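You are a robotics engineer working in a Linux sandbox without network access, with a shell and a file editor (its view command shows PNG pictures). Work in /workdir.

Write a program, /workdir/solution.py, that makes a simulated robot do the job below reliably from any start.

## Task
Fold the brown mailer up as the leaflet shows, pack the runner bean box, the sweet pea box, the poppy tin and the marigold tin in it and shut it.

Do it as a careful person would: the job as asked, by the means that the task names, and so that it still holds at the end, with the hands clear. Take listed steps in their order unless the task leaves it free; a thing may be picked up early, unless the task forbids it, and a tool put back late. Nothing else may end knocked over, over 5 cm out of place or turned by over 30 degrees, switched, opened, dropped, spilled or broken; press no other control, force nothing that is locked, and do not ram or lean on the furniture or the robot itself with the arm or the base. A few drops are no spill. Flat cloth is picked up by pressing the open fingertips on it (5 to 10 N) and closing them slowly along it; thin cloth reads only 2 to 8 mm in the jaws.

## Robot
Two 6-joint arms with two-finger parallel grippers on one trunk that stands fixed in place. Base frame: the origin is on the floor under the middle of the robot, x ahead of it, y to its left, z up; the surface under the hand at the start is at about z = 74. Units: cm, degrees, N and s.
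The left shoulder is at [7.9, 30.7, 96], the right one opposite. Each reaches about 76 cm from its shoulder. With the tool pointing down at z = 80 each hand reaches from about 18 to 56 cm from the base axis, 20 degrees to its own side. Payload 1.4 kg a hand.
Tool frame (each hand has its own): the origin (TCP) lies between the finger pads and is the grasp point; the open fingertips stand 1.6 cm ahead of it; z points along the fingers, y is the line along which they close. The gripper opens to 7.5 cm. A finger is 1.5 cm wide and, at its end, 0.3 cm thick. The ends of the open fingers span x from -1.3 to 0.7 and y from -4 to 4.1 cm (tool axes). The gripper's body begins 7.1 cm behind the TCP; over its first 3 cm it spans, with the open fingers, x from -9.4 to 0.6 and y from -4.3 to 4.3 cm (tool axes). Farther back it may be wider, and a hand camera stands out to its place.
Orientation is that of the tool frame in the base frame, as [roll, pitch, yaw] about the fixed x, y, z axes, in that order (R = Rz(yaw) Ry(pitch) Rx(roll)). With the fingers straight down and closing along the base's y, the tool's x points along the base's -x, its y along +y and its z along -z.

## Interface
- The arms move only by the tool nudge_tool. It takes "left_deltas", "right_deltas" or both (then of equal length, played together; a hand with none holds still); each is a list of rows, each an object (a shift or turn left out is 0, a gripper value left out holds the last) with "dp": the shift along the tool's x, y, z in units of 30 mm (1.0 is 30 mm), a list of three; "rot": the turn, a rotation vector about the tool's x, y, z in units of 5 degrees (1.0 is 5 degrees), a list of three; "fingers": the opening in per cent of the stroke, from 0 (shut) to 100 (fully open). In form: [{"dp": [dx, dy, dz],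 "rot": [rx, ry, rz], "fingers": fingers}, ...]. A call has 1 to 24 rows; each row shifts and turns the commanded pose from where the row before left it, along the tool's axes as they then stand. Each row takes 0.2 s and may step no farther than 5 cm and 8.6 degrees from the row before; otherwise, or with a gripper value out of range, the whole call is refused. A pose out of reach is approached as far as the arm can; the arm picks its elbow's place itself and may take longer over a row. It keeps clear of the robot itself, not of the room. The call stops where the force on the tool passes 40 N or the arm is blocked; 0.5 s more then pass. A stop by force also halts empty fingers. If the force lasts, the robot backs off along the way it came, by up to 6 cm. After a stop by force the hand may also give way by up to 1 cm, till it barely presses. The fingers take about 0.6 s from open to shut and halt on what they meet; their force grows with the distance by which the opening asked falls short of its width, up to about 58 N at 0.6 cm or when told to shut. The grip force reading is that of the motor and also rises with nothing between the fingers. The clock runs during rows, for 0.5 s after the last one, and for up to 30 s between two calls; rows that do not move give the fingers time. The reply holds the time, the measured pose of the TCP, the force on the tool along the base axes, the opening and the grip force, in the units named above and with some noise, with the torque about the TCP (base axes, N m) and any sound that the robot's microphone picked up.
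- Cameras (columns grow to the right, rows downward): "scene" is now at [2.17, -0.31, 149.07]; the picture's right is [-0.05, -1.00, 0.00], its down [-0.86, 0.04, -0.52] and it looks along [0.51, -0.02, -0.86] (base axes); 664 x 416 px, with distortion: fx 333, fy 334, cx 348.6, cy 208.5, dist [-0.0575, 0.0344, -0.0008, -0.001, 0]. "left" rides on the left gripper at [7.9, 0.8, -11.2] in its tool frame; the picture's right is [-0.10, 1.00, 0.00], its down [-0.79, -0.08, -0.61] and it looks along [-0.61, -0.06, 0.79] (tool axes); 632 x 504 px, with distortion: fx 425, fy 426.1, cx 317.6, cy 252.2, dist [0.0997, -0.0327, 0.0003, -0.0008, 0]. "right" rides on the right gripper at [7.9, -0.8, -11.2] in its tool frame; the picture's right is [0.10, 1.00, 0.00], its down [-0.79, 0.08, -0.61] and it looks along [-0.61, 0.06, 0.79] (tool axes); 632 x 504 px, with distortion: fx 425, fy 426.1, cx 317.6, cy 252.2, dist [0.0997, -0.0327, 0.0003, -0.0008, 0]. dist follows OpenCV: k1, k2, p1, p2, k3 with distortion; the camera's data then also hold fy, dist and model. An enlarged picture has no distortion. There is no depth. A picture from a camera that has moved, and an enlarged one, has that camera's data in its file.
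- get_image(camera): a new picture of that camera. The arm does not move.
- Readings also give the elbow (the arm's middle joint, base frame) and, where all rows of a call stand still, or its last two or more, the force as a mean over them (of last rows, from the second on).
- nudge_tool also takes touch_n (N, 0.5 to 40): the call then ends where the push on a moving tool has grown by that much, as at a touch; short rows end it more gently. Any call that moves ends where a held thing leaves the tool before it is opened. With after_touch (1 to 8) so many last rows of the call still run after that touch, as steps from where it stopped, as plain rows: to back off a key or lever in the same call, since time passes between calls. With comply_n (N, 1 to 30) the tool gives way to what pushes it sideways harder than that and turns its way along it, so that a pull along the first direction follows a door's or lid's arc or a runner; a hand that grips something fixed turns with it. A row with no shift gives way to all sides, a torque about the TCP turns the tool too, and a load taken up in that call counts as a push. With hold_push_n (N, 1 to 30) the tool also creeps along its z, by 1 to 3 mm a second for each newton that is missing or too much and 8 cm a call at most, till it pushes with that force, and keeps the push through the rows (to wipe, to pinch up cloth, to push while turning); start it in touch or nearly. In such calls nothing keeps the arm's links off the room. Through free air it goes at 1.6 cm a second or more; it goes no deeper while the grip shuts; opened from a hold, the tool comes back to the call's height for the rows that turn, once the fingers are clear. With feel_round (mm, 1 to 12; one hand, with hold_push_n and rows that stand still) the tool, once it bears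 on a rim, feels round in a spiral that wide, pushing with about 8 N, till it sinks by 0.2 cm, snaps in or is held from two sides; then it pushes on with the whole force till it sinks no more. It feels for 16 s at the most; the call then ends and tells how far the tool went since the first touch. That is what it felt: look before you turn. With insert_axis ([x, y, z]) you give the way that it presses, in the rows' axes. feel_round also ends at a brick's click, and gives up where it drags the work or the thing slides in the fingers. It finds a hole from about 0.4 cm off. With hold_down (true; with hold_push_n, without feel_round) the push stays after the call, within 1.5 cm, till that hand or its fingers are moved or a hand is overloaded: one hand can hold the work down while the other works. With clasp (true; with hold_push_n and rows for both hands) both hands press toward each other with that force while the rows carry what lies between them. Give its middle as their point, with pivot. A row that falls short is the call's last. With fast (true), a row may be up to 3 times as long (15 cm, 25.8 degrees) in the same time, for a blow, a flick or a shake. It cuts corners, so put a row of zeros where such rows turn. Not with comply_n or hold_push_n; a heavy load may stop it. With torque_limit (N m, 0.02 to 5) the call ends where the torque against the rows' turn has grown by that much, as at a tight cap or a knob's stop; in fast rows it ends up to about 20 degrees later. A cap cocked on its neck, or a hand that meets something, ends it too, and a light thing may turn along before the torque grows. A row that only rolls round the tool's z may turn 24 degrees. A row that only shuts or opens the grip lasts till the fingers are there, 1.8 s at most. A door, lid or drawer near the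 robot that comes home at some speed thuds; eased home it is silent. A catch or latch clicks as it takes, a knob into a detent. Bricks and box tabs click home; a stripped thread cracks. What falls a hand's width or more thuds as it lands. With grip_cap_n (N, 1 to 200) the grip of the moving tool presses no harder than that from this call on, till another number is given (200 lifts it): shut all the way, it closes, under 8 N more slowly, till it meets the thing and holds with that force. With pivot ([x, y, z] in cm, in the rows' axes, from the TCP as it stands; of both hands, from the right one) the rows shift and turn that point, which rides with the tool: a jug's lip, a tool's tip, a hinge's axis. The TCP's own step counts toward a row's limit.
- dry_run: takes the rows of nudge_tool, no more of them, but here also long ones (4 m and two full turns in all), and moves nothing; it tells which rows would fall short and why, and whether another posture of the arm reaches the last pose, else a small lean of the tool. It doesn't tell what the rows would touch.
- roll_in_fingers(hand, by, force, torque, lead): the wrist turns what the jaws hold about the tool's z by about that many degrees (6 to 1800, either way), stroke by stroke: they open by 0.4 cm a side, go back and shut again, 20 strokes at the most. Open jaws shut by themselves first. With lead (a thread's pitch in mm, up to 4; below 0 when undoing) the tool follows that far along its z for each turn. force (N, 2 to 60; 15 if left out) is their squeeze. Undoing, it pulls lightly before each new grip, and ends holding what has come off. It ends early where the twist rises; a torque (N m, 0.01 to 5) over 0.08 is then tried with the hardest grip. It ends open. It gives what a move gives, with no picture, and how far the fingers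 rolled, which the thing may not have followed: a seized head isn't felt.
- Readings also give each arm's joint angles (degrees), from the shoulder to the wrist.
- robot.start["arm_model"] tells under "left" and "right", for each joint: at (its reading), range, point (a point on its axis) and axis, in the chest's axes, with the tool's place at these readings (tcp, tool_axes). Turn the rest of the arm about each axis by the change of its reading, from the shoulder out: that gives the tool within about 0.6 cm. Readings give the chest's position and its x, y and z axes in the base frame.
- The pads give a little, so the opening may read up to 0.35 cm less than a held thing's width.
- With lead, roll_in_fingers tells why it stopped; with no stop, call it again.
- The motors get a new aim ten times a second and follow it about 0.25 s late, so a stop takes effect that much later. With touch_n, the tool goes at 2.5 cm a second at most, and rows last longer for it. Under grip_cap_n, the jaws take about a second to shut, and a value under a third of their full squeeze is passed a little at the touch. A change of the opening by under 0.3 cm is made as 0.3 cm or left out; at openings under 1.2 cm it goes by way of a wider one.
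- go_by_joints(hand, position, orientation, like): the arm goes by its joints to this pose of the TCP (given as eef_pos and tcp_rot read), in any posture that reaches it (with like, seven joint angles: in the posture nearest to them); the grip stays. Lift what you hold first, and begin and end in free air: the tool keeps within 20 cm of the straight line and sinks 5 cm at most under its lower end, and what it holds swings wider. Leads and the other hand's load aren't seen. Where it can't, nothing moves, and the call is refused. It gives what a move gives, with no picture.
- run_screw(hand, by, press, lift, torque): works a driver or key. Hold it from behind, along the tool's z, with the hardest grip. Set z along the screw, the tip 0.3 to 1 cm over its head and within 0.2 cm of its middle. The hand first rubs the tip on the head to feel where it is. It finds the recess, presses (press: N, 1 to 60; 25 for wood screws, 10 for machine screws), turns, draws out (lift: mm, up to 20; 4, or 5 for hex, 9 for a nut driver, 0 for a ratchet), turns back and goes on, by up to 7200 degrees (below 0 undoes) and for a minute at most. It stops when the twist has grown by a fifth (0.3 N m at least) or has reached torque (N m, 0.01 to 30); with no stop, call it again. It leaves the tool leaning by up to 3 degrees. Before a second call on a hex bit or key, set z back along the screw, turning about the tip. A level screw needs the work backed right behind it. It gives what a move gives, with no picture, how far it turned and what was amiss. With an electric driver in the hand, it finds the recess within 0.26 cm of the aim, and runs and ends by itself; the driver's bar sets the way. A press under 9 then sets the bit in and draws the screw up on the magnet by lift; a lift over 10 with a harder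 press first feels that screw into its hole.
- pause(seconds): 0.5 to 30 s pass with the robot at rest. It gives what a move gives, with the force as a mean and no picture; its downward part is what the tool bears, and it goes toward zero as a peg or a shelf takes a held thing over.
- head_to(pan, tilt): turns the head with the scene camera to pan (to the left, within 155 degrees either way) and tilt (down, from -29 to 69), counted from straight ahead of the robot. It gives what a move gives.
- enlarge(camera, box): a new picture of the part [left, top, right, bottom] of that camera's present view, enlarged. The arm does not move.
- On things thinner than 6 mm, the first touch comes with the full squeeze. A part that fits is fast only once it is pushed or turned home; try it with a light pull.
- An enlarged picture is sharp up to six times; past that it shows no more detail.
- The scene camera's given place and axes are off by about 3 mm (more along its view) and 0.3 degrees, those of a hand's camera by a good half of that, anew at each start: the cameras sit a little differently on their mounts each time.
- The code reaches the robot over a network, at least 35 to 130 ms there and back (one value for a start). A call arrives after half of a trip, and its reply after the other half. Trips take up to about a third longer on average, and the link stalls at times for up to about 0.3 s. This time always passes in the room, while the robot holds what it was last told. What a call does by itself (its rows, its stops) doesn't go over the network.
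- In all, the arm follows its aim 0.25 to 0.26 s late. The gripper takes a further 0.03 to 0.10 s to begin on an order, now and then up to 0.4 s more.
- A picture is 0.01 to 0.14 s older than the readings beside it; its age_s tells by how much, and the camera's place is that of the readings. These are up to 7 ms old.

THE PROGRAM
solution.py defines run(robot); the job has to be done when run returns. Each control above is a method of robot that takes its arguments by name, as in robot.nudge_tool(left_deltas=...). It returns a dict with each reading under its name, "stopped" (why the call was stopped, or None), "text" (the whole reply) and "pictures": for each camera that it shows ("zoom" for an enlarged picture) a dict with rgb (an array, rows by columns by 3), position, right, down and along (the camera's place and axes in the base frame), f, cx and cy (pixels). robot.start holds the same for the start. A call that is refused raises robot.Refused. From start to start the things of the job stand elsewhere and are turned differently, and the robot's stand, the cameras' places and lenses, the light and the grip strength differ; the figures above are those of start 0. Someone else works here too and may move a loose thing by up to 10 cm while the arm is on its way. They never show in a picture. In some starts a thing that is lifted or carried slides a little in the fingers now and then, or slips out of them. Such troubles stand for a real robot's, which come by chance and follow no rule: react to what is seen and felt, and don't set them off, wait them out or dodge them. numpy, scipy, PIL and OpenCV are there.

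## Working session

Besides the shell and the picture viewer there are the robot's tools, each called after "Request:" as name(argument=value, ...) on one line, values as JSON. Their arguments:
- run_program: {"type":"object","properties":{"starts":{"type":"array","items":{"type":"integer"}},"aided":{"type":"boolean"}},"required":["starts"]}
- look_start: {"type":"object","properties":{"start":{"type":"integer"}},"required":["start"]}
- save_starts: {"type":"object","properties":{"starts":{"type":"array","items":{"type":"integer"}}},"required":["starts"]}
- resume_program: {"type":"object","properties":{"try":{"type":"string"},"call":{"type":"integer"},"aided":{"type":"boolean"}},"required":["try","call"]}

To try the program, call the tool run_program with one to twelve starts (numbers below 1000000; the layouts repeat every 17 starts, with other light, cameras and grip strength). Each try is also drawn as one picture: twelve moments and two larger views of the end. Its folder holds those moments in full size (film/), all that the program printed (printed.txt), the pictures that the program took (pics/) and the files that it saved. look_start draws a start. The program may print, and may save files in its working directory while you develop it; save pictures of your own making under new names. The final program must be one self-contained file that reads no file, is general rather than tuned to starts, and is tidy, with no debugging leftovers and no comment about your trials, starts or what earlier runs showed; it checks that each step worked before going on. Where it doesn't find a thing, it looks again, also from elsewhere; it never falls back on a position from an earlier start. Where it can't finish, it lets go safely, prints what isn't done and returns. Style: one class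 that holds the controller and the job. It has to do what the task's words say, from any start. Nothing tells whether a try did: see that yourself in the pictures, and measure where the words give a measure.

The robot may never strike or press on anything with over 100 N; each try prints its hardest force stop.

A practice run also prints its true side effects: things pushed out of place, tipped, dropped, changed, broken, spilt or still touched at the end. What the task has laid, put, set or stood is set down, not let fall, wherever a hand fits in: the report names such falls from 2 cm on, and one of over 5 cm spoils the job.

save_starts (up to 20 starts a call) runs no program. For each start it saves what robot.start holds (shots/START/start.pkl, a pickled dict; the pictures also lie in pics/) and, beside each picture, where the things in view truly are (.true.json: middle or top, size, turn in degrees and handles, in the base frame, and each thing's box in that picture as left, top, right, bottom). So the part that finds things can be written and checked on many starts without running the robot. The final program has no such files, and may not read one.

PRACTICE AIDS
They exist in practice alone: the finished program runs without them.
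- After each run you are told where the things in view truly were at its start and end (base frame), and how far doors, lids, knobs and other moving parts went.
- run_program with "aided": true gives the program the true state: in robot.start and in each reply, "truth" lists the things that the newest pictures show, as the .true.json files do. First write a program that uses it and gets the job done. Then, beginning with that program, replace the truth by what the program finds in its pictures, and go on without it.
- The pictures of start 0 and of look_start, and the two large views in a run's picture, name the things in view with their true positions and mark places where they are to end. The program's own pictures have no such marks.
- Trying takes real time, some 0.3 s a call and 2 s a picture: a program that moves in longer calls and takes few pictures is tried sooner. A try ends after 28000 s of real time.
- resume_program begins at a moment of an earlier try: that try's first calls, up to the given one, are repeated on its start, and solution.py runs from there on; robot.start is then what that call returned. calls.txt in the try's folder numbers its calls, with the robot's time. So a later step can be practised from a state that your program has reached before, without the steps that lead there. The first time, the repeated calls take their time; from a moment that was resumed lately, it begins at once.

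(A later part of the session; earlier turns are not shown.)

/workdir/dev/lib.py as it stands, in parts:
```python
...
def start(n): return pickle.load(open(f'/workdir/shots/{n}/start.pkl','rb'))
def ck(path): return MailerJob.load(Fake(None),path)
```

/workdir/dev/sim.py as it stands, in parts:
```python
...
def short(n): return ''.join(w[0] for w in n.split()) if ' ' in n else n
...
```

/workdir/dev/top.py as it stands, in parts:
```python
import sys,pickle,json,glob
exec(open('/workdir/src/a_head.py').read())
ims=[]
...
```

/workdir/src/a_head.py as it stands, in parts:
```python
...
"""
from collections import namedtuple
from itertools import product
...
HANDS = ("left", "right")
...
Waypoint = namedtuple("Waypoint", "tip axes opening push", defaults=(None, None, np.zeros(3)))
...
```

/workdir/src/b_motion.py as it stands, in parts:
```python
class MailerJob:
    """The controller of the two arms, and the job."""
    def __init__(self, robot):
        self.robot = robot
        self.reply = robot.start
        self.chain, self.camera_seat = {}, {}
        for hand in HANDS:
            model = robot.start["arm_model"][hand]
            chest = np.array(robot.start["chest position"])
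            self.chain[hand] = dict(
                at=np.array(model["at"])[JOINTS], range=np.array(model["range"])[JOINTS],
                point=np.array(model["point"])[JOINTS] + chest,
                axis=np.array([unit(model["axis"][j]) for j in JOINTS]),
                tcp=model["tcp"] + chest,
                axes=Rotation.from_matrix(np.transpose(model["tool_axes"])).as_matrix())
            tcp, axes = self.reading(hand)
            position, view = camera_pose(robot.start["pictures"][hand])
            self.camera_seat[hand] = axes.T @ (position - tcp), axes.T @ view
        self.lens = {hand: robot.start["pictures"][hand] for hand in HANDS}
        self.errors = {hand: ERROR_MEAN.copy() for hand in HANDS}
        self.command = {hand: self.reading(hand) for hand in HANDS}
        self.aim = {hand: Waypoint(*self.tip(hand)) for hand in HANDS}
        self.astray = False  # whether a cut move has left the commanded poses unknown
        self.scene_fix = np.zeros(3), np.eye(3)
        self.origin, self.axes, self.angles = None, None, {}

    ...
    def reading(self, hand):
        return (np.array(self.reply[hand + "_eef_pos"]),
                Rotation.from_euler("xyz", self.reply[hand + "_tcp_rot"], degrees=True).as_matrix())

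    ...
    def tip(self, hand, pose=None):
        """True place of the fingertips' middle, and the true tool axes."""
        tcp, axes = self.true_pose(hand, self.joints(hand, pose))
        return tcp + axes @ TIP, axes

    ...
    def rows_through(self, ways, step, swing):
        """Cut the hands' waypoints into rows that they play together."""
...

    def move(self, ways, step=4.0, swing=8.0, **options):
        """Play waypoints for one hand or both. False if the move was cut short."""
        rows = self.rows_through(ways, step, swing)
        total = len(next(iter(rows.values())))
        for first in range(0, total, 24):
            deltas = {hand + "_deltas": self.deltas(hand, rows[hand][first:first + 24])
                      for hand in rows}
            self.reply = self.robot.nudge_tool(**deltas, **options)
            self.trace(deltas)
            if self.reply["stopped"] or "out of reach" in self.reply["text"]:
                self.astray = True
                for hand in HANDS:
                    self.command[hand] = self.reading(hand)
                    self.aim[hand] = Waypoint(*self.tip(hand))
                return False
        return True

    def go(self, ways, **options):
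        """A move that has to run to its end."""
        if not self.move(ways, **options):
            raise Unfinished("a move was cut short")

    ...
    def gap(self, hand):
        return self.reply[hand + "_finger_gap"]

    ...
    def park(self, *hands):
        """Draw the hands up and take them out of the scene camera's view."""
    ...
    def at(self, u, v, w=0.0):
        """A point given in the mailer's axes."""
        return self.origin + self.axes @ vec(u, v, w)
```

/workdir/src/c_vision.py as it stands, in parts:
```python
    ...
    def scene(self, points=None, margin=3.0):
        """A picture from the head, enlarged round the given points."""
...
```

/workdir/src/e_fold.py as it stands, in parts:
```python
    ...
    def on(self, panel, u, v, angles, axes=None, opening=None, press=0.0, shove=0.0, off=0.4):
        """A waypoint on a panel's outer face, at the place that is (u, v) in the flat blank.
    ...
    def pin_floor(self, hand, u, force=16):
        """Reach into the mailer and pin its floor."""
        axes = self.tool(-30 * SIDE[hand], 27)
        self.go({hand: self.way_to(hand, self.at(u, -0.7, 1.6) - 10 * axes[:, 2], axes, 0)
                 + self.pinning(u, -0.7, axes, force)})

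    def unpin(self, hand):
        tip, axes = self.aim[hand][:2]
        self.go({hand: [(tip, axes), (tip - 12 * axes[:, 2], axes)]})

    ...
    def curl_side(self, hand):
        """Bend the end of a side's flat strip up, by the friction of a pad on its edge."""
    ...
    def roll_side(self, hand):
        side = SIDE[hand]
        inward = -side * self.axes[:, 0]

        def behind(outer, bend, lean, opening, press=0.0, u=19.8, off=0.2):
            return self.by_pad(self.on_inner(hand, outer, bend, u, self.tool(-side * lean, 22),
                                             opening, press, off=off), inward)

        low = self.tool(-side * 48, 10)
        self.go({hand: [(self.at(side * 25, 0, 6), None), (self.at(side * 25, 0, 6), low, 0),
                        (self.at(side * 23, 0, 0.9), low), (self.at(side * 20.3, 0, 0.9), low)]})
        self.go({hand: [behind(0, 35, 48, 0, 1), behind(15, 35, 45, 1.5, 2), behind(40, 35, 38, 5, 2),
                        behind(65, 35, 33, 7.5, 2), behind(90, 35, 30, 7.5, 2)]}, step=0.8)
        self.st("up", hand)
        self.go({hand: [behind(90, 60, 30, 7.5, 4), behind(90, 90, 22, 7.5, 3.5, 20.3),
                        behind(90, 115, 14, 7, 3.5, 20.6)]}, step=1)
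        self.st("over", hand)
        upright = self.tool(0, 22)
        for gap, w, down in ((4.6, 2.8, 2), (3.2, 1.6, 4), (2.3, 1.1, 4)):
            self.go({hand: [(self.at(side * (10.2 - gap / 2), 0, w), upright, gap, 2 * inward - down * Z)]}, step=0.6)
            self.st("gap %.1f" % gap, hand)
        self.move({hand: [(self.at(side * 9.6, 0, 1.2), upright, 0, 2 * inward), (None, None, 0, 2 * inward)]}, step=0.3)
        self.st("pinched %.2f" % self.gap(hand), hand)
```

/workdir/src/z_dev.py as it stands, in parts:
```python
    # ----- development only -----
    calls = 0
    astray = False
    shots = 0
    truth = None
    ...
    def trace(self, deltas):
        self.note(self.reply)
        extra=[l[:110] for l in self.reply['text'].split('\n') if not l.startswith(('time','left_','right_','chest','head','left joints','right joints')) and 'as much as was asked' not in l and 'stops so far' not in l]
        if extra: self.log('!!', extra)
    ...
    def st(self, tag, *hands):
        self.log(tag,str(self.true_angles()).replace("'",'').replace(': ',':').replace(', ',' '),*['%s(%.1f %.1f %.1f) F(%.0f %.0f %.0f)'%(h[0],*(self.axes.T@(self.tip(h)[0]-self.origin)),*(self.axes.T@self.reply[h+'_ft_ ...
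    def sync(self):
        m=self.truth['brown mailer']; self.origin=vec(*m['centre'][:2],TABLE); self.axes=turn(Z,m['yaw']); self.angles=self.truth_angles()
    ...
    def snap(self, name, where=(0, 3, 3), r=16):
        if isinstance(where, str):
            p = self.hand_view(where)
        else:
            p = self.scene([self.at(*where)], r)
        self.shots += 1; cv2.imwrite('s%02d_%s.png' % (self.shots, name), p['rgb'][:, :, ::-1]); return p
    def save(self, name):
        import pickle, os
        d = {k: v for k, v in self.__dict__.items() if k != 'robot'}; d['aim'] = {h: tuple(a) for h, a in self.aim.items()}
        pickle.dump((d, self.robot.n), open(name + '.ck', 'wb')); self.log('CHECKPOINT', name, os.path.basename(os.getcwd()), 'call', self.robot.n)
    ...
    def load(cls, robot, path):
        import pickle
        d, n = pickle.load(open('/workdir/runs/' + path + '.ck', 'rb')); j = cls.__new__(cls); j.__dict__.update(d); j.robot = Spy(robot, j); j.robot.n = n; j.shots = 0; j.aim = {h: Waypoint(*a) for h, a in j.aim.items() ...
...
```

```bash
cd /workdir; cat dev/b.sh dev/x1.py dev/e22.py dev/e23.py dev/e24.py dev/sim.py dev/lib.py dev/sheet.py; ls ck ck/*
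```

```text
#!/bin/bash
cd /workdir; cat src/[a-y]_*.py src/z_dev.py "$@" > solution.py; python3 -m py_compile solution.py
def boot(robot):
    j=MailerJob.fresh(robot); j.robot.head_to(pan=0,tilt=62); j.move({h:[(None,None,0)] for h in HANDS}); j.park(); j.find_blank()
    for h in HANDS: j.calibrate(h)
    j.scene(); j.save('cal'); return j
def sync(j):
    m=j.truth['brown mailer']; j.origin=vec(*m['centre'][:2],TABLE); j.axes=turn(Z,m['yaw'])
def lean(toward,deg,x): return frame(-Z*cos(deg)+toward*sin(deg),x)
def pad(p,R,out,opening):
    y=R[:,1]*np.sign(R[:,1]@out); return (p-y*opening/2,R,opening)
def margins(j,hand,way):
    return [round(j.inverse(hand,w[0]-w[1]@TIP,w[1])[1]) for w in way]
def mk(j):
    def go(w,**k):
        if not j.move(w,**k): raise Unfinished('stopped')
    return go
def uvw(j,h): return j.axes.T@(j.tip(h)[0]-j.origin)
def st(j,tag,*hands):
    j.log(tag,str(j.true_angles()).replace("'",''),*['%s(%.1f %.1f %.1f) F(%.0f %.0f %.0f)'%(h[0],*uvw(j,h),*(j.axes.T@j.reply[h+'_ft_force'])) for h in hands],j.where())
def arc(H,D,a,r,R=None,o=None,Fn=0,Fr=0,off=0,up=Z):
    d=D*cos(a)+up*sin(a); n=-D*sin(a)+up*cos(a)
    return (H+r*d-off*n,R,o,Fn*n-Fr*d)
def run(robot):
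    j=MailerJob.load(robot,'044_start3/lifted'); j.roll_side('right'); h='right'; j.save('pinched')
    a=j.aim[h]
    def ang(): A=j.truth; return [A['right '+k]['now'] for k in ('outer wall','wall top','inner wall')], j.gap(h), j.reply[h+'_gripper_force']
    j.log(ang())
    for cap in (25,15,10,7,5,3):
        j.move({h:[a,a,a]},grip_cap_n=cap); j.log(cap,ang())
        j.move({h:[a._replace(push=a.push-6*Z),a]}); j.log('  down',ang(),j.tip(h)[0][2]-TABLE)
    j.snap('pinch',(9,0,4),9)
    j.go({'right':[(None,None,3),(None,None,3)]},grip_cap_n=200); j.st('open','right')
def run(robot):
    j=MailerJob.load(robot,'045_start3/side1'); h='right'; side=1
    R=j.tool(-55*side,0)
    def P(w,f=0): return (j.at(side*8.5,-1,w),R,0,-f*Z)
    j.go({h:j.way_to(h,*P(10)[:3])+[P(7.5)]})
    for f in (5,12,20,28):
        j.go({h:[P(6.2,f)]},step=1); j.st('press %d'%f,h); j.log([l for l in j.reply['text'].split('\n') if 'sound' in l.lower() or 'click' in l])
        j.go({h:[P(7.5)]},step=1); j.st('  free')
    j.park(); j.scene(); j.sync()
    j.pin_floor('right',-1,18); j.curl_side('left'); j.roll_side('left'); h='left'; side=-1
    j.go({h:[(None,None,3),(None,None,3)]}); j.st('open',h)
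    j.go({h:[(j.at(side*9.5,-3,10),None)]}); j.unpin('right'); j.park()
    j.snap('end',(0,0,4),15); j.st('end'); j.sync(); j.save('side2')
def run(robot):
    j=MailerJob.load(robot,'047_start3/pinched'); h='right'; side=1
    a=j.aim[h]
    def ang(): A=j.truth; return [A['right '+k]['now'] for k in ('outer wall','wall top','inner wall')], A['back wall']['now'], j.gap(h), j.reply[h+'_gripper_force'], round(j.tip(h)[0][2]-TABLE,2), [l for l in j.reply['text'].split('\n') if 'sound' in l.lower() or 'click' in l or 'hear' in l]
    j.move({h:[a,a]},grip_cap_n=10); j.log(ang())
    for f in (8,12,16,20,25):
        j.move({h:[a._replace(push=a.push-f*Z)]}); j.log('  down',f,ang())
    j.move({h:[a]}); j.log(ang())
    j.go({'right':[(None,None,3),(None,None,3)]},grip_cap_n=200); j.log('open',ang())
    j.go({'right':[(j.at(9.5,-3,10),None)]})
    R=j.tool(-25*side,10,(side,-.3))
    def P(w,f=0): return (j.at(side*9.3,-1,w),R,0,-f*Z)
    j.go({h:j.way_to(h,*P(9)[:3])+[P(7.3)]})
    for f in (5,12,20):
        j.go({h:[P(6.2,f)]},step=1); j.log('press',f,ang())
        j.go({h:[P(7.3)]},step=1); j.log('  free',ang())
"""offline clearance checker"""
exec(open('/workdir/dev/lib.py').read())
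from scipy.spatial import cKDTree, ConvexHull
def finger_pts(g):
    P=[]
    for z in np.arange(1.6,-7.1,-.4):
        x0=np.interp(-z,[-1.6,1,4,5,8],[-.8,-3,-6,-8.8,-8.8]); t=np.interp(-z,[-1.6,1,3,5,8],[.27,.85,1.5,2.4,2.4])
        for x in np.linspace(x0,.6,int((.6-x0)/.5)+2):
            for y in (0,t):
                P+= [(x,g/2+y,z),(x,-g/2-y,z)]
    return np.array(P)
def boxpts(lo,hi,d=.7):
    A=[np.linspace(a,b,int((b-a)/d)+2) for a,b in zip(lo,hi)]; G=np.stack(np.meshgrid(*A),-1).reshape(-1,3)
    return G[np.any((G==lo)|(G==hi),axis=1)]
BODY=np.vstack([boxpts(vec(-9.4,-4.3,-9.5),vec(.6,4.3,-7.1)),[(-4.4+2.9*cos(a),2.9*sin(a),z) for a in range(0,360,20) for z in np.arange(-17,-9,.8)],boxpts(vec(-9,-1.6,-11.5),vec(-7,1.6,-9))])
CAM=np.vstack([boxpts(vec(7.1,-2,-13.9),vec(10.3,2,-10.7)),boxpts(vec(-1.5,-.6,-13),vec(7.5,.6,-12))])
def capsule(a,b,r):
    d=unit(b-a); e=unit(np.cross(d,vec(.3,.5,.8))); f=np.cross(d,e)
    return np.array([a+(b-a)*t+r*(e*cos(k)+f*sin(k)) for t in np.linspace(0,1,int(np.linalg.norm(b-a)/1.5)+2) for k in range(0,360,30)])
def hand_parts(j,h,w,g,guess=None):
    tcp=w[0]-w[1]@TIP; q,m=j.inverse(h,tcp,w[1],guess); _,_,pts,ax=j.forward(h,q)
    W=tcp+w[1]@vec(-4.4,0,-16.6); a5=ax[4]*np.sign(ax[4]@(W-pts[3]))
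    parts={'finger':tcp+finger_pts(g)@w[1].T,'body':tcp+BODY@w[1].T,'cam':tcp+CAM@w[1].T,
      'wrist':np.vstack([capsule(W+a5*3,W+a5*9,3.3),capsule(pts[3],W,3.3)]),'fore':capsule(pts[2],pts[3],4)}
    return parts,q,m
def panel_dist(j,angles,P):
    out={}; L=(P-j.origin)@j.axes
    for n,(R,t) in folded(angles).items():
        p=(L-t)@R; C=PANELS[n].corners; a=C; b=np.roll(C,-1,0); e=b-a
        rel=p[:,None,:2]-a; s=np.clip((rel*e).sum(-1)/(e*e).sum(-1),0,1); d=np.linalg.norm(rel-s[...,None]*e,axis=-1).min(1)
        ins=(e[:,0]*rel[...,1]-e[:,1]*rel[...,0]>=0).all(1); d[ins]=0
        dist=np.hypot(d,p[:,2]).min()-.14
        near=ins&(np.abs(p[:,2])<3)
        if dist<.2 and near.any() and p[near,2].min()<0<p[near,2].max(): dist=-min(-p[near,2].min(),p[near,2].max())-.14
        out[n]=dist
    return out
def short(n): return ''.join(w[0] for w in n.split()) if ' ' in n else n
def check(j,ways,angles,tag='',lim=1.0,quiet=False):
    """ways: {hand:(tip,R,gap)}"""
    msg=[]; allp={}
    for h,w in ways.items():
        parts,q,m=hand_parts(j,h,w,w[2] or 0); allp[h]=np.vstack(list(parts.values()))
        s='%s q%s m%.0f'%(h[0],q.round().astype(int),m)
        for k,P in parts.items():
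            s+=''.join(' %s/%s %.1f'%(k,short(n),d) for n,d in panel_dist(j,angles,P).items() if d<lim)
            if k!='finger' and P[:,2].min()<TABLE+lim: s+=' %s/table %.1f'%(k,P[:,2].min()-TABLE)
            dp=np.hypot(np.maximum(P[:,0]-15.4,0),np.maximum(np.abs(P[:,2]-89)-1.5,0)).min()
            if dp<2.5: s+=' %s/plate %.1f'%(k,dp)
        msg.append(s)
    if len(allp)==2: msg.append('hands %.1f'%cKDTree(allp['left']).query(allp['right'])[0].min())
    if not quiet: print(tag,' | '.join(msg))
def draw(j,ways,angles,eye=(-1,-.6,.6),s=11,size=520):
    a=-unit(vec(*eye)); r=unit(np.cross(a,Z+1e-3*X)); d=np.cross(a,r); c=j.at(0,0,8); items=[]
    im=np.full((size,size,3),255,np.uint8); px=lambda P:(np.c_[(P-c)@r,(P-c)@d]*s+size/2).astype(np.int32)
    for n,(R,t) in folded(angles).items():
        P=j.origin+(PANELS[n].corners@R[:,:2].T+t)@j.axes.T; sh=.55+.45*abs((j.axes@R[:,2])@unit(vec(-.4,.3,.8)))
        items.append(((P.mean(0)-c)@a+(50 if P[:,2].max()<74.5 else 0),px(P),(int(110*sh),int(170*sh),int(215*sh))))
    for h,w in ways.items():
        parts,q,m=hand_parts(j,h,w,w[2] or 0); y=(parts['finger']-w[0])@w[1][:,1]; n=len(y)
        for P in (parts['finger'][0::2],parts['finger'][1::2],parts['body'][:len(boxpts(vec(-9.4,-4.3,-9.5),vec(.6,4.3,-7.1)))],parts['body'][-200:],parts['cam'][:120],parts['cam'][-60:],parts['wrist'],parts['fore']):
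            items.append(((P.mean(0)-c)@a,cv2.convexHull(px(P))[:,0],(150,110,110) if h=='left' else (110,150,110)))
    for _,p,col in sorted(items,key=lambda i:-i[0]):
        o=im.copy(); cv2.fillPoly(o,[p],col); im=cv2.addWeighted(o,.8,im,.2,0); cv2.polylines(im,[p],True,(0,0,0),1)
    return im
def sheet(ims,cols=3):
    while len(ims)%cols: ims.append(ims[0]*0)
    cv2.imwrite('/workdir/pics/a.png',np.vstack([np.hstack(ims[i:i+cols]) for i in range(0,len(ims),cols)]))
def job(x,y,yaw):
    j=MailerJob(Fake(start(0))); j.origin=vec(x,y,TABLE); j.axes=turn(Z,yaw); return j
def audit(j,fn,ignore=(),lim=.6,every=1):
    """run fn with moves only checked: prints worst clearance per go call"""
    import types,inspect
    class R:
        def __getattr__(s,k): return lambda **kw: j.reply
    j.robot=R(); j.st=lambda *a,**k:None; j.snap=j.st; j.log=j.st; j.save=j.st
    Q={}
    def move(ways,step=4.0,swing=8.0,**o):
        line=[f.lineno for f in inspect.stack() if f.function not in('move','go')][0]
        rows=j.rows_through(ways,max(step,2.5),swing); worst={}
        def note(k,v,i):
            if k not in worst or v<worst[k][0]: worst[k]=(v,i)
        n=len(next(iter(rows.values())))
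        for i in range(n):
            P={}
            for h in HANDS:
                if h in rows:
                    r=rows[h][i]; j.aim[h]=r if r.opening is not None else r._replace(opening=j.aim[h].opening)
                    (tcp,ax),q=j.order_for(h,r.tip,r.axes,np.zeros(3),Q.get(h,vec(0,40,90,30,90,0))); Q[h]=q; j.command[h]=(tcp,ax)
                r=j.aim[h]; ax=j.command[h][1]
                parts,q,m=hand_parts(j,h,(r.tip,ax),r.opening or 0,Q.get(h)); P[h]=np.vstack(list(parts.values()))
                if h not in rows: continue
                if m<5: note(h[0]+' margin',m,i)
                if q[2]<45: note(h[0]+' elbow',q[2],i)
                for k,p in parts.items():
                    for nme,d in panel_dist(j,j.angles,p).items():
                        if d<lim and not(k=='finger' and any(g in nme for g in ignore)): note('%s %s/%s'%(h[0],k,short(nme)),d,i)
                    if p[:,2].min()<TABLE+(lim if k!='finger' else -.2): note('%s %s/table'%(h[0],k),p[:,2].min()-TABLE,i)
                    dp=np.hypot(np.maximum(p[:,0]-15.4,0),np.maximum(np.abs(p[:,2]-89)-1.5,0)).min()
                    if dp<2: note('%s %s/plate'%(h[0],k),dp,i)
            d=cKDTree(P['left']).query(P['right'],distance_upper_bound=4)[0].min()
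            if d<2.5: note('hands',d,i)
        if worst: print('  >',src.split('\n')[line-1].strip()[:60],'|',', '.join('%s %.1f@%d/%d'%(k,v,i+1,n) for k,(v,i) in worst.items()))
        return True
    j.move=move; j.joints=lambda h,pose=None: j.inverse(h,*(pose or j.command[h]),Q.get(h))[0]
    for h in HANDS:
        if j.aim[h].opening is None: j.aim[h]=j.aim[h]._replace(opening=0)
    fn()
"""offline access to the src chunks"""
import glob,pickle,sys
src=''.join(open(f).read() for f in sorted(glob.glob('/workdir/src/[a-y]_*.py')))+open('/workdir/src/z_dev.py').read()+open('/workdir/dev/x1.py').read()
exec(compile(src,'all','exec'))
class Fake:
    class Refused(Exception): pass
    def __init__(s,start): s.start=start
def start(n): return pickle.load(open(f'/workdir/shots/{n}/start.pkl','rb'))
def ck(path): return MailerJob.load(Fake(None),path)
import sys,glob,os
from PIL import Image,ImageDraw
run=sorted(glob.glob('/workdir/runs/*'))[-1] if sys.argv[1]=='last' else glob.glob('/workdir/runs/%s_*'%sys.argv[1])[0]
pat=sys.argv[2] if len(sys.argv)>2 else 's[0-9]*.png'
cols=int(sys.argv[3]) if len(sys.argv)>3 else 3
w=int(sys.argv[4]) if len(sys.argv)>4 else 560
fs=sorted(sum([glob.glob(run+'/'+p) for p in pat.split(',')],[]))
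ims=[Image.open(f).convert('RGB') for f in fs]
ims=[i.resize((w,int(i.size[1]*w/i.size[0])),Image.LANCZOS) for i in ims]
h=max(i.size[1] for i in ims); rows=(len(ims)+cols-1)//cols
W=Image.new('RGB',(w*cols,h*rows))
for k,(f,i) in enumerate(zip(fs,ims)):
    d=ImageDraw.Draw(i); d.rectangle([0,0,170,12],fill='black'); d.text((2,0),os.path.basename(f),fill='yellow'); W.paste(i,(w*(k%cols),h*(k//cols)))
W.save('/workdir/pics/sheet.png'); print(run,len(fs),W.size)
ck:ls: cannot access 'ck/*': No such file or directory
```

```bash
cd /workdir; python3 - <<'E'
import re
s=open('src/e_fold.py').read()
i=s.index("        self.move({hand: [(self.at(side * 9.6, 0, 1.2)")
s=s[:i]+'''        pinch = Waypoint(self.at(side * 9.6, 0, 1.2), upright, 0, 2 * inward)
        self.go({hand: [pinch, pinch]}, step=0.3)
        self.st("pinched %.2f" % self.gap(hand), hand)
        self.clicks = 0
        self.go({hand: [pinch, pinch]}, grip_cap_n=10)
        for down in (9, 14, 19, 24):
            self.go({hand: [pinch._replace(push=pinch.push - down * Z)]})
            self.st("down %d clicks %d" % (down, self.clicks), hand)
            if self.clicks >= 2:
                break
        self.go({hand: [pinch, pinch._replace(opening=3), pinch._replace(opening=3)]}, grip_cap_n=200)
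        self.go({hand: [(self.at(side * 9.5, -3, 10), None)]})
        self.st("rolled")
'''
open('src/e_fold.py','w').write(s)
s=open('src/b_motion.py').read()
s=s.replace('''            self.trace(deltas)
''','''            self.trace(deltas)
            self.clicks += sum(line.count("click") for line in self.reply["text"].split("\\n")
                               if line.startswith("heard"))
''').replace('''        self.scene_fix = np''','''        self.clicks = 0
        self.scene_fix = np''')
open('src/b_motion.py','w').write(s)
s=open('src/z_dev.py').read()
s=s.replace("    calls = 0\n","    calls = 0\n    clicks = 0\n")
open('src/z_dev.py','w').write(s)
E
cat > dev/e25.py <<'E'
def run(robot):
    j=MailerJob.load(robot,'044_start3/lifted'); j.roll_side('right'); j.unpin('left'); j.park(); j.scene(); j.sync()
    j.pin_floor('right',-1,18); j.curl_side('left'); j.roll_side('left'); j.unpin('right'); j.park()
    j.snap('end',(0,0,4),15); j.st('end'); j.scene(); j.sync(); j.save('tray')
E
dev/b.sh dev/x1.py dev/e25.py
```

```text
(no output)
```

Request:
resume_program(try="044_start3", call=114, aided=true)

```text
start 3: the program crashed; ended at 327 s after 6 calls; force stops 0; side effects: seed mailer right side is still touched; seed mailer right inner is still touched; picture: runs/049_start3/film.png
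truly, at the start (base frame, cm): brown mailer middle [42.8, -4.8, 74.1], turned 15.0 degrees; runner bean box middle [44.5, 31.6, 75.0], turned -125.0 degrees; brown mailer inside top [42.7, -4.4, 74.3], turned 15.0 degrees; sweet pea box middle [24.1, 35.1, 74.9], turned -125.0 degrees; poppy tin middle [36.2, -25.3, 74.8], turned 72.0 degrees; marigold tin middle [29.0, -36.9, 74.8], turned 46.0 degrees; brown mailer left lid wing middle [27.8, 8.9, 74.1], turned to 0.0 degrees (shut 90.0, open 0.0); brown mailer lid middle [38.5, 11.6, 74.1], turned to -0.0 degrees (shut 90.0, open 0.0); brown mailer tuck flap middle [36.5, 19.4, 74.1], turned to -0.0 degrees (shut 90.0, open 0.0); brown mailer left front ear middle [33.1, -16.0, 74.1], turned to -0.0 degrees (shut 90.0, open 0.0); brown mailer left wall top middle [27.1, -8.9, 74.1], turned to 0.0 degrees (shut 90.0, open 0.0); brown mailer left outer wall middle [30.2, -8.1, 74.1], turned to -0.0 degrees (shut 90.0, open 0.0); brown mailer left inner wall middle [24.0, -9.7, 74.1], turned to 0.0 degrees (shut 90.0, open 0.0); brown mailer left back ear middle [28.8, 0.2, 74.1], turned to 0.0 degrees (shut 90.0, open 0.0); brown mailer back wall middle [40.6, 3.5, 74.1], turned to -0.0 degrees (shut 90.0, open 0.0); brown mailer right lid wing middle [49.2, 14.5, 74.1], turned to 0.0 degrees (shut 90.0, open 0.0)
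truly, at the end (base frame, cm): brown mailer middle [41.5, -0.4, 74.2], turned -91.0 degrees; runner bean box middle [44.5, 31.6, 75.0], turned -125.0 degrees; brown mailer inside top [41.9, -0.4, 74.3], turned -91.0 degrees; sweet pea box middle [24.1, 35.1, 74.9], turned -125.0 degrees; poppy tin middle [34.3, -25.7, 74.8], turned 96.0 degrees; marigold tin middle [29.0, -36.9, 74.8], turned 46.0 degrees; brown mailer right inner wall middle [41.4, -9.2, 77.3], turned to 88.0 degrees (shut 90.0, open 0.0); brown mailer right outer wall middle [41.3, -10.5, 77.1], turned to 88.8 degrees (shut 90.0, open 0.0); brown mailer right front ear middle [38.1, -10.1, 77.0], turned to 89.4 degrees (shut 90.0, open 0.0); brown mailer front wall middle [35.8, -0.3, 77.0], turned to 88.9 degrees (shut 90.0, open 0.0); brown mailer right wall top middle [41.3, -10.2, 80.0], turned to 78.5 degrees (shut 90.0, open 0.0); brown mailer right back ear middle [44.8, -10.2, 77.1], turned to 89.3 degrees (shut 90.0, open 0.0); brown mailer back wall middle [47.4, -0.5, 77.1], turned to 84.4 degrees (shut 90.0, open 0.0); brown mailer left front ear middle [38.4, 9.2, 77.0], turned to 95.2 degrees (shut 90.0, open 0.0); brown mailer right lid wing middle [48.0, -11.6, 85.5], turned to 0.0 degrees (shut 90.0, open 0.0); brown mailer lid middle [48.2, -0.5, 85.4], turned to 0.7 degrees (shut 90.0, open 0.0)
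truly, parts that move: brown mailer left lid wing turns from 90 (shut) to 0 (open) degrees: 0 at the start, 0 to 0 on the way, 0 at the end; brown mailer lid turns from 90 (shut) to 0 (open) degrees: -0 at the start, -0 to 0.7 on the way, 0.7 at the end; brown mailer tuck flap turns from 90 (shut) to 0 (open) degrees: -0 at the start, -0 to -0 on the way, -0 at the end; brown mailer left front ear turns from 90 (shut) to 0 (open) degrees: -0 at the start, -0 to 95.2 on the way, 95.2 at the end; brown mailer left wall top turns from 90 (shut) to 0 (open) degrees: 0 at the start, 0 to 0 on the way, 0 at the end; brown mailer left outer wall turns from 90 (shut) to 0 (open) degrees: -0 at the start, -0 to -0 on the way, 0 at the end; brown mailer left inner wall turns from 90 (shut) to 0 (open) degrees: 0 at the start, 0 to 0 on the way, 0 at the end; brown mailer left back ear turns from 90 (shut) to 0 (open) degrees: 0 at the start, 0 to 0 on the way, 0 at the end
[320] up {lfe:95 bw:84 fw:89 rbe:96 row:91 rwt:11 riw:29 rfe:100} r(11.4 -0.4 7.3) F(2 2 -1) box 0.0 0.0 0.1/0
[323] over {lfe:95 bw:84 fw:89 rbe:90 row:88 rwt:87 riw:38 rfe:96} r(10.0 -0.3 3.5) F(0 -2 1) box 0.0 0.0 0.1/0
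[324] gap 4.6 {lfe:95 bw:84 fw:89 rbe:90 row:90 rwt:91 riw:39 rfe:94} r(7.7 -0.2 3.1) F(4 -3 3) box 0.0 0.0 0.1/0
[325] gap 3.2 {lfe:95 bw:85 fw:89 rbe:90 row:90 rwt:94 riw:60 rfe:94} r(8.5 -0.3 1.9) F(1 -1 3) box 0.0 0.0 0.1/0
[327] !! ['stopped in row 2 (right hand): the held thing left the tool; the commanded pose is now the measured one']
Traceback (most recent call last):
  File "solution.py", line 926, in run
    j=MailerJob.load(robot,'044_start3/lifted'); j.roll_side('right'); j.unpin('left'); j.park(); j.scene(); j.sync()
                                                 ~~~~~~~~~~~^^^^^^^^^
  File "solution.py", line 834, in roll_side
    self.go({hand: [(self.at(side * (10.2 - gap / 2), 0, w), upright, gap, 2 * inward - down * Z)]}, step=0.6)
    ~~~~~~~^^^^^^^^^^^^^^^^^^^^^^^^^^^^^^^^^^^^^^^^^^^^^^^^^^^^^^^^^^^^^^^^^^^^^^^^^^^^^^^^^^^^^^^^^^^^^^^^^^^
  File "solution.py", line 346, in go
    raise Unfinished("a move was cut short")
<run_path>.Unfinished: a move was cut short
```

```bash
cd /workdir; tail -8 runs/049_start3/calls.txt | cut -c1-250; cat > dev/e26.py <<'E'
def run(robot):
    print(robot.start['text'][:1800])
    r=robot.dry_run(left_deltas=[{'dp':[0,0,0]}],right_deltas=[{'dp':[0,0,0]}]); print(r['text'], r.keys())
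    r=robot.dry_run(left_deltas=[{'dp':[0,0,30]}]); print(r['text'])
    r=robot.pause(seconds=1); print(r['text'][:900])
E
dev/b.sh dev/x1.py dev/e26.py
```

```text
113 311.8 s nudge_tool
114 313.8 s nudge_tool
115 316.2 s nudge_tool
116 320.5 s nudge_tool
117 322.9 s nudge_tool
118 324.1 s nudge_tool
119 325.3 s nudge_tool
120 327.2 s nudge_tool
```

Request:
resume_program(try="049_start3", call=120)

```text
start 3: the program ran to its end; ended at 329 s after 3 calls; force stops 0; side effects: seed mailer right side is still touched; seed mailer right inner is still touched; picture: runs/050_start3/film.png
truly, at the start (base frame, cm): brown mailer middle [42.8, -4.8, 74.1], turned 15.0 degrees; runner bean box middle [44.5, 31.6, 75.0], turned -125.0 degrees; brown mailer inside top [42.7, -4.4, 74.3], turned 15.0 degrees; sweet pea box middle [24.1, 35.1, 74.9], turned -125.0 degrees; poppy tin middle [36.2, -25.3, 74.8], turned 72.0 degrees; marigold tin middle [29.0, -36.9, 74.8], turned 46.0 degrees; brown mailer left lid wing middle [27.8, 8.9, 74.1], turned to 0.0 degrees (shut 90.0, open 0.0); brown mailer lid middle [38.5, 11.6, 74.1], turned to -0.0 degrees (shut 90.0, open 0.0); brown mailer tuck flap middle [36.5, 19.4, 74.1], turned to -0.0 degrees (shut 90.0, open 0.0); brown mailer left front ear middle [33.1, -16.0, 74.1], turned to -0.0 degrees (shut 90.0, open 0.0); brown mailer left wall top middle [27.1, -8.9, 74.1], turned to 0.0 degrees (shut 90.0, open 0.0); brown mailer left outer wall middle [30.2, -8.1, 74.1], turned to -0.0 degrees (shut 90.0, open 0.0); brown mailer left inner wall middle [24.0, -9.7, 74.1], turned to 0.0 degrees (shut 90.0, open 0.0); brown mailer left back ear middle [28.8, 0.2, 74.1], turned to 0.0 degrees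 (shut 90.0, open 0.0); brown mailer back wall middle [40.6, 3.5, 74.1], turned to -0.0 degrees (shut 90.0, open 0.0); brown mailer right lid wing middle [49.2, 14.5, 74.1], turned to 0.0 degrees (shut 90.0, open 0.0)
truly, at the end (base frame, cm): brown mailer middle [41.5, -0.4, 74.1], turned -91.0 degrees; runner bean box middle [44.5, 31.6, 75.0], turned -125.0 degrees; brown mailer inside top [41.9, -0.4, 74.3], turned -91.0 degrees; sweet pea box middle [24.1, 35.1, 74.9], turned -125.0 degrees; poppy tin middle [34.3, -25.7, 74.8], turned 96.0 degrees; marigold tin middle [29.0, -36.9, 74.8], turned 46.0 degrees; brown mailer right inner wall middle [41.4, -9.2, 77.3], turned to 88.0 degrees (shut 90.0, open 0.0); brown mailer right outer wall middle [41.3, -10.5, 77.1], turned to 88.8 degrees (shut 90.0, open 0.0); brown mailer right front ear middle [38.1, -10.1, 77.0], turned to 89.4 degrees (shut 90.0, open 0.0); brown mailer front wall middle [35.8, -0.3, 77.0], turned to 88.9 degrees (shut 90.0, open 0.0); brown mailer right wall top middle [41.3, -10.2, 80.0], turned to 78.5 degrees (shut 90.0, open 0.0); brown mailer right back ear middle [44.8, -10.2, 77.1], turned to 89.3 degrees (shut 90.0, open 0.0); brown mailer back wall middle [47.4, -0.5, 77.1], turned to 84.4 degrees (shut 90.0, open 0.0); brown mailer left front ear middle [38.4, 9.2, 77.0], turned to 95.2 degrees (shut 90.0, open 0.0); brown mailer right lid wing middle [48.0, -11.6, 85.5], turned to 0.0 degrees (shut 90.0, open 0.0); brown mailer lid middle [48.2, -0.5, 85.4], turned to 0.7 degrees (shut 90.0, open 0.0)
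truly, parts that move: brown mailer left lid wing turns from 90 (shut) to 0 (open) degrees: 0 at the start, 0 to 0 on the way, 0 at the end; brown mailer lid turns from 90 (shut) to 0 (open) degrees: -0 at the start, -0 to 0.7 on the way, 0.7 at the end; brown mailer tuck flap turns from 90 (shut) to 0 (open) degrees: -0 at the start, -0 to -0 on the way, -0 at the end; brown mailer left front ear turns from 90 (shut) to 0 (open) degrees: -0 at the start, -0 to 95.2 on the way, 95.2 at the end; brown mailer left wall top turns from 90 (shut) to 0 (open) degrees: 0 at the start, 0 to 0 on the way, 0 at the end; brown mailer left outer wall turns from 90 (shut) to 0 (open) degrees: -0 at the start, -0 to -0 on the way, 0 at the end; brown mailer left inner wall turns from 90 (shut) to 0 (open) degrees: 0 at the start, 0 to 0 on the way, 0 at the end; brown mailer left back ear turns from 90 (shut) to 0 (open) degrees: 0 at the start, 0 to 0 on the way, 0 at the end
time: 327.2
left_eef_pos: [39.4, -0.9, 76.91]
left_tcp_rot: [-143.9, 18.4, -167.0]
left_ft_force: [-0.9, 0.4, 0.5]
left_moment: [-0.09, -0.05, 0.0]
left_finger_gap: 0.0
left_gripper_force: 40.1
left_joint angles: [34.4, 37.3, 0.0, 119.5, -15.1, 77.8, 45.7]
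left_elbow: [20.8, 19.8, 117.01]
right_eef_pos: [40.31, -10.24, 75.97]
right_tcp_rot: [-176.7, 16.4, -177.8]
right_ft_force: [0.1, -0.2, -0.8]
right_moment: [-0.01, 0.0, 0.05]
right_finger_gap: 2.28
right_gripper_force: 0.9
right_joint angles: [31.5, 39.0, 0.0, 104.5, 23.7, 100.9, 28.6]
right_elbow: [21.9, -20.31, 116.49]
right joints allow a turn about the tool's z of: [90.0, -50.0]
chest position: [-0.0, -0.02, 95.99]
chest axes: [[1.0, 0.0, 0.0], [0.0, 1.0, 0.0], [0.0, 0.0, 1.0]]
head pan, tilt: [-0.1, 62.1]
stopped in row 2 (right hand): the held thing left the tool; the commanded pose is now the measured one
every row is in reach dict_keys(['stopped', 'text', 'every row is in reach', 'pictures'])
left hand would fall short: row 1 (row 1: the arm is stretched; short by 62.4 cm and 0.0 degrees; no clear posture reaches the last pose from here)
time: 329.0
left_eef_pos: [39.27, -0.6, 76.63]
left_tcp_rot: [-145.0, 18.2, -166.9]
left_ft_force: [-0.7, 0.9, 1.6]
left_mean force: [-0.72, 0.91, 1.29]
left_moment: [-0.09, -0.03, 0.0]
left_finger_gap: 0.0
left_gripper_force: 39.6
left_joint angles: [34.5, 37.3, 0.0, 119.5, -14.3, 78.6, 45.7]
left_elbow: [20.8, 19.8, 117.01]
right_eef_pos: [40.31, -10.22, 75.96]
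right_tcp_rot: [-176.7, 16.4, -177.8]
right_ft_force: [-0.8, -0.7, 0.1]
right_mean force: [0.04, -0.18, 0.2]
right_moment: [0.03, -0.03, 0.01]
right_finger_gap: 2.28
right_gripper_force: 1.0
right_joint angles: [31.5, 39.1, 0.0, 104.5, 23.7, 100.8, 28.6]
right_elbow: [21.9, -20.31, 116.49]
chest position: [-0.0, -0.02, 95.99]
chest axes: [[1.0, 0.0, 0.0], [0.0, 1.0, 0.0], [0.0, 0.0, 1.0]]
head pan, tilt: [-0.1, 62.1]
```

```bash
cd /workdir; python3 - <<'E'
s=open('src/b_motion.py').read()
i=s.index("    def move(self"); k=s.index("    def go(self")
s=s[:i]+'''    def move(self, ways, step=4.0, swing=8.0, carrying=False, **options):
        """Play waypoints for one hand or both. False if the move was cut short.

        Card that snaps away from the fingers stops a call; unless carrying, the move goes on.
        """
        rows = self.rows_through(ways, step, swing)
        total = len(next(iter(rows.values())))
        for first in range(0, total, 24):
            deltas = {hand + "_deltas": self.deltas(hand, rows[hand][first:first + 24])
                      for hand in rows}
            self.reply = self.robot.nudge_tool(**deltas, **options)
            self.trace(deltas)
            text = self.reply["text"]
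            self.clicks += "".join(re.findall("heard:.*", text)).count("click")
            if self.reply["stopped"] or "out of reach" in text:
                aims, self.astray = dict(self.aim), True
                for hand in HANDS:
                    self.command[hand] = self.reading(hand)
                    self.aim[hand] = Waypoint(*self.tip(hand))
                slipped = re.search(r"row (\\d+).*held thing left", text)
                if carrying or not slipped:
                    return False
                done = first + int(slipped[1]) - 1
                rest = {hand: rows[hand][done:] if hand in rows else [aims[hand]] for hand in HANDS}
                return self.move(rest, step, swing, **options)
        return True

'''+s[k:]
open('src/b_motion.py','w').write(s)
s=open('src/a_head.py').read()
s=s.replace("from collections import","import re\nfrom collections import")
open('src/a_head.py','w').write(s)
E
dev/b.sh dev/x1.py dev/e25.py
```

```text
(no output)
```

Request:
resume_program(try="044_start3", call=114, aided=true)

```text
start 3: the program ran to its end; ended at 383 s after 38 calls; force stops 0; side effects: none; picture: runs/051_start3/film.png
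truly, at the start (base frame, cm): brown mailer middle [42.8, -4.8, 74.1], turned 15.0 degrees; runner bean box middle [44.5, 31.6, 75.0], turned -125.0 degrees; brown mailer inside top [42.7, -4.4, 74.3], turned 15.0 degrees; sweet pea box middle [24.1, 35.1, 74.9], turned -125.0 degrees; poppy tin middle [36.2, -25.3, 74.8], turned 72.0 degrees; marigold tin middle [29.0, -36.9, 74.8], turned 46.0 degrees; brown mailer left lid wing middle [27.8, 8.9, 74.1], turned to 0.0 degrees (shut 90.0, open 0.0); brown mailer lid middle [38.5, 11.6, 74.1], turned to -0.0 degrees (shut 90.0, open 0.0); brown mailer tuck flap middle [36.5, 19.4, 74.1], turned to -0.0 degrees (shut 90.0, open 0.0); brown mailer left front ear middle [33.1, -16.0, 74.1], turned to -0.0 degrees (shut 90.0, open 0.0); brown mailer left wall top middle [27.1, -8.9, 74.1], turned to 0.0 degrees (shut 90.0, open 0.0); brown mailer left outer wall middle [30.2, -8.1, 74.1], turned to -0.0 degrees (shut 90.0, open 0.0); brown mailer left inner wall middle [24.0, -9.7, 74.1], turned to 0.0 degrees (shut 90.0, open 0.0); brown mailer left back ear middle [28.8, 0.2, 74.1], turned to 0.0 degrees (shut 90.0, open 0.0); brown mailer back wall middle [40.6, 3.5, 74.1], turned to -0.0 degrees (shut 90.0, open 0.0); brown mailer right lid wing middle [49.2, 14.5, 74.1], turned to 0.0 degrees (shut 90.0, open 0.0)
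truly, at the end (base frame, cm): brown mailer middle [41.5, -0.2, 74.1], turned -91.0 degrees; runner bean box middle [44.5, 31.6, 75.0], turned -125.0 degrees; brown mailer inside top [41.9, -0.2, 74.3], turned -91.0 degrees; sweet pea box middle [24.1, 35.1, 74.9], turned -125.0 degrees; poppy tin middle [34.3, -25.7, 74.8], turned 96.0 degrees; marigold tin middle [29.0, -36.9, 74.8], turned 46.0 degrees; brown mailer right lid wing middle [47.2, -11.4, 85.5], turned to 0.0 degrees (shut 90.0, open 0.0); brown mailer right wall top middle [41.3, -10.0, 80.0], turned to 79.6 degrees (shut 90.0, open 0.0); brown mailer left lid wing middle [47.7, 10.8, 85.5], turned to -0.8 degrees (shut 90.0, open 0.0); brown mailer right front ear middle [38.1, -9.9, 76.9], turned to 89.5 degrees (shut 90.0, open 0.0); brown mailer right outer wall middle [41.3, -10.3, 77.1], turned to 89.6 degrees (shut 90.0, open 0.0); brown mailer left wall top middle [41.7, 9.6, 80.0], turned to 80.1 degrees (shut 90.0, open 0.0); brown mailer right inner wall middle [41.3, -9.6, 77.2], turned to 99.5 degrees (shut 90.0, open 0.0); brown mailer left front ear middle [38.5, 9.6, 76.9], turned to 89.5 degrees (shut 90.0, open 0.0); brown mailer left outer wall middle [41.7, 9.9, 77.1], turned to 89.6 degrees (shut 90.0, open 0.0); brown mailer right back ear middle [44.5, -10.0, 77.0], turned to 89.5 degrees (shut 90.0, open 0.0)
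truly, parts that move: brown mailer left lid wing turns from 90 (shut) to 0 (open) degrees: 0 at the start, -0.8 to 0.5 on the way, -0.8 at the end; brown mailer lid turns from 90 (shut) to 0 (open) degrees: -0 at the start, -0 to 0.7 on the way, 0.6 at the end; brown mailer tuck flap turns from 90 (shut) to 0 (open) degrees: -0 at the start, -0 to -0 on the way, -0 at the end; brown mailer left front ear turns from 90 (shut) to 0 (open) degrees: -0 at the start, -0 to 95.2 on the way, 89.5 at the end; brown mailer left wall top turns from 90 (shut) to 0 (open) degrees: 0 at the start, 0 to 99 on the way, 80.1 at the end; brown mailer left outer wall turns from 90 (shut) to 0 (open) degrees: -0 at the start, -0 to 90.6 on the way, 89.6 at the end; brown mailer left inner wall turns from 90 (shut) to 0 (open) degrees: 0 at the start, 0 to 107.6 on the way, 99.1 at the end; brown mailer left back ear turns from 90 (shut) to 0 (open) degrees: 0 at the start, 0 to 94.1 on the way, 89.5 at the end
:88 rwt:87 riw:38 rfe:96} r(10.0 -0.3 3.5) F(0 -2 1) box 0.0 0.0 0.1/0
[324] gap 4.6 {lfe:95 bw:84 fw:89 rbe:90 row:90 rwt:91 riw:39 rfe:94} r(7.7 -0.2 3.1) F(4 -3 3) box 0.0 0.0 0.1/0
[325] gap 3.2 {lfe:95 bw:85 fw:89 rbe:90 row:90 rwt:94 riw:60 rfe:94} r(8.5 -0.3 1.8) F(3 -3 3) box 0.0 0.0 0.1/0
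[327] gap 2.3 {lfe:95 bw:85 fw:89 rbe:92 row:90 rwt:90 riw:72 rfe:94} r(8.8 -0.3 1.6) F(1 0 7) box 0.0 0.0 0.1/0
[328] pinched 0.84 {lfe:95 bw:84 fw:89 rbe:90 row:90 rwt:69 riw:111 rfe:90} r(9.5 -0.2 1.6) F(1 3 0) box 0.0 0.0 0.1/0
[330] down 9 clicks 0 {lfe:95 bw:84 fw:89 rbe:90 row:90 rwt:75 riw:105 rfe:90} r(9.6 -0.3 1.5) F(3 -2 12) box 0.0 0.0 0.1/0
[332] !! ['heard: click, click']
[332] down 14 clicks 2 {lfe:95 bw:87 fw:89 rbe:90 row:90 rwt:80 riw:100 rfe:90} r(9.6 -0.4 0.6) F(3 4 13) box 0.0 0.0 0.1/0
[335] rolled {lfe:95 bw:88 fw:89 rbe:90 row:90 rwt:80 riw:100 rfe:90} box 0.0 0.0 0.1/0
[354] lifted {lfe:95 lwt:22 liw:32 lbe:94 bw:88 fw:89 row:90 rwt:80 riw:100 rfe:90} l(-17.8 -0.2 5.3) F(-5 -3 3) box 0.0 0.0 0.1/0
[356] let go {lfe:95 lwt:5 liw:10 lbe:94 bw:88 fw:89 rbe:90 row:90 rwt:80 riw:100 rfe:90} l(-22.7 -0.0 3.9) F(0 3 -0) box 0.0 0.0 0.1/0
[362] up {lfe:95 lwt:18 low:91 liw:24 lbe:94 bw:88 fw:89 row:90 rwt:80 riw:100 rfe:90} l(-11.7 -0.3 7.1) F(-2 -1 2) box 0.0 0.0 0.1/0
[364] over {lfe:93 lwt:98 low:89 liw:29 lbe:92 bw:88 fw:89 riw:100 rfe:90} l(-10.1 -0.3 3.5) F(-0 -0 2) box 0.0 0.0 0.1/0
[365] gap 4.6 {lfe:92 lwt:98 low:89 liw:38 lbe:91 bw:88 fw:89 row:90 riw:100 rfe:90} l(-8.0 -0.2 2.9) F(-5 -5 3) box 0.0 0.0 0.1/0
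[367] gap 3.2 {lfe:92 lwt:99 low:90 liw:56 lbe:92 bw:88 fw:89 row:90 riw:100 rfe:90} l(-8.5 -0.3 1.7) F(-2 -2 3) box 0.0 0.0 0.1/0
[368] gap 2.3 {lfe:92 lwt:85 low:90 liw:78 lbe:91 bw:88 fw:89 row:90 riw:100 rfe:90} l(-8.9 -0.3 1.6) F(-3 -3 12) box 0.0 0.0 0.1/0
[369] pinched 0.84 {lfe:90 lwt:73 low:90 liw:108 lbe:90 bw:88 fw:89 row:90 riw:100 rfe:90} l(-9.6 -0.2 1.7) F(-0 1 3) box 0.0 0.0 0.1/0
[371] down 9 clicks 0 {lfe:90 lwt:76 low:90 liw:105 lbe:90 bw:88 fw:89 row:90 riw:100 rfe:90} l(-9.6 -0.3 1.4) F(-1 1 10) box 0.0 0.0 0.1/0
[373] !! ['heard: click, click']
[373] down 14 clicks 2 {lfe:90 lwt:80 low:90 liw:100 lbe:90 bw:89 fw:89 row:90 riw:100 rfe:90} l(-9.6 -0.4 0.7) F(-2 1 12) box 0.0 0.0 0.1/0
[376] rolled {lfe:90 lwt:80 low:90 liw:99 lbe:90 bw:89 fw:89 row:90 riw:100 rfe:90} box 0.0 0.0 0.1/0
[382] end {lfe:90 lwt:80 low:90 rbe:90 row:90 rwt:80 riw:100 rfe:90} box -0.2 -0.1 0.1/0
[382] CHECKPOINT tray 051_start3 call 152
```

```bash
cd /workdir; ls runs/051_start3 runs/051_start3/film; python3 - <<'E'
exec(open('/workdir/dev/lib.py').read())
j=ck('051_start3/tray')
for k,t in j.truth.items():
    if 'now' not in t or k in('lid','tuck flap','left lid wing'): print(k,t)
E
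```

```text
runs/051_start3:
calls.txt
film
film.png
pics
printed.txt
s01_end.png
solution.py
tray.ck

runs/051_start3/film:
00_312s.png
01_329s.png
02_329s.png
03_342s.png
04_342s.png
05_362s.png
06_362s.png
07_382s.png
08_382s.png
09_383s.png
10_383s.png
11_383s.png
brown mailer {'name': 'brown mailer', 'centre': [41.5, -0.2, 74.1], 'size': [20.1, 11.3, 0.3], 'yaw': -91.0, 'tilt': 0, 'foot_top_z': [74.0, 74.3], 'when': 152}
runner bean box {'name': 'runner bean box', 'centre': [44.5, 31.6, 75.0], 'size': [8.5, 5.2, 2.0], 'yaw': -125.0, 'tilt': 0, 'foot_top_z': [74.0, 76.0], 'when': 152}
inside {'name': 'brown mailer inside', 'top': [41.9, -0.2, 74.3], 'size': [15.7, 8.6], 'yaw': -91.0, 'when': 152}
sweet pea box {'name': 'sweet pea box', 'centre': [24.1, 35.1, 74.9], 'size': [7.5, 4.8, 1.8], 'yaw': -125.0, 'tilt': 0, 'foot_top_z': [74.0, 75.8], 'when': 152}
poppy tin {'name': 'poppy tin', 'centre': [34.3, -25.7, 74.8], 'size': [6.2, 4.2, 1.7], 'yaw': 96.0, 'tilt': 0, 'foot_top_z': [74.0, 75.7], 'when': 152}
marigold tin {'name': 'marigold tin', 'centre': [29.0, -36.9, 74.8], 'size': [6.2, 4.2, 1.7], 'yaw': 46.0, 'tilt': 0, 'foot_top_z': [74.0, 75.7], 'when': 152}
left lid wing {'name': 'brown mailer left lid wing', 'centre': [47.7, 10.8, 85.5], 'handles': [[47.8, 12.7, 86.7]], 'moves': 'turns', 'axis': [0.03, 0.0, 1.0], 'pivot': [47.6, 8.6, 85.3], 'now': -0.8, 'shut_open': [90.0, 0.0], 'when': 152}
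lid {'name': 'brown mailer lid', 'centre': [47.6, -0.5, 85.4], 'moves': 'turns', 'axis': [-0.01, -1.0, 0.0], 'pivot': [47.4, -0.5, 79.9], 'now': 0.6, 'shut_open': [90.0, 0.0], 'when': 131}
tuck flap {'name': 'brown mailer tuck flap', 'centre': [49.6, -0.2, 93.3], 'handles': [[49.8, -0.2, 95.0]], 'moves': 'turns', 'axis': [0.0, -1.0, 0.0], 'pivot': [49.3, -0.2, 90.7], 'now': 1.2, 'shut_open': [90.0, 0.0], 'when': 70}
```

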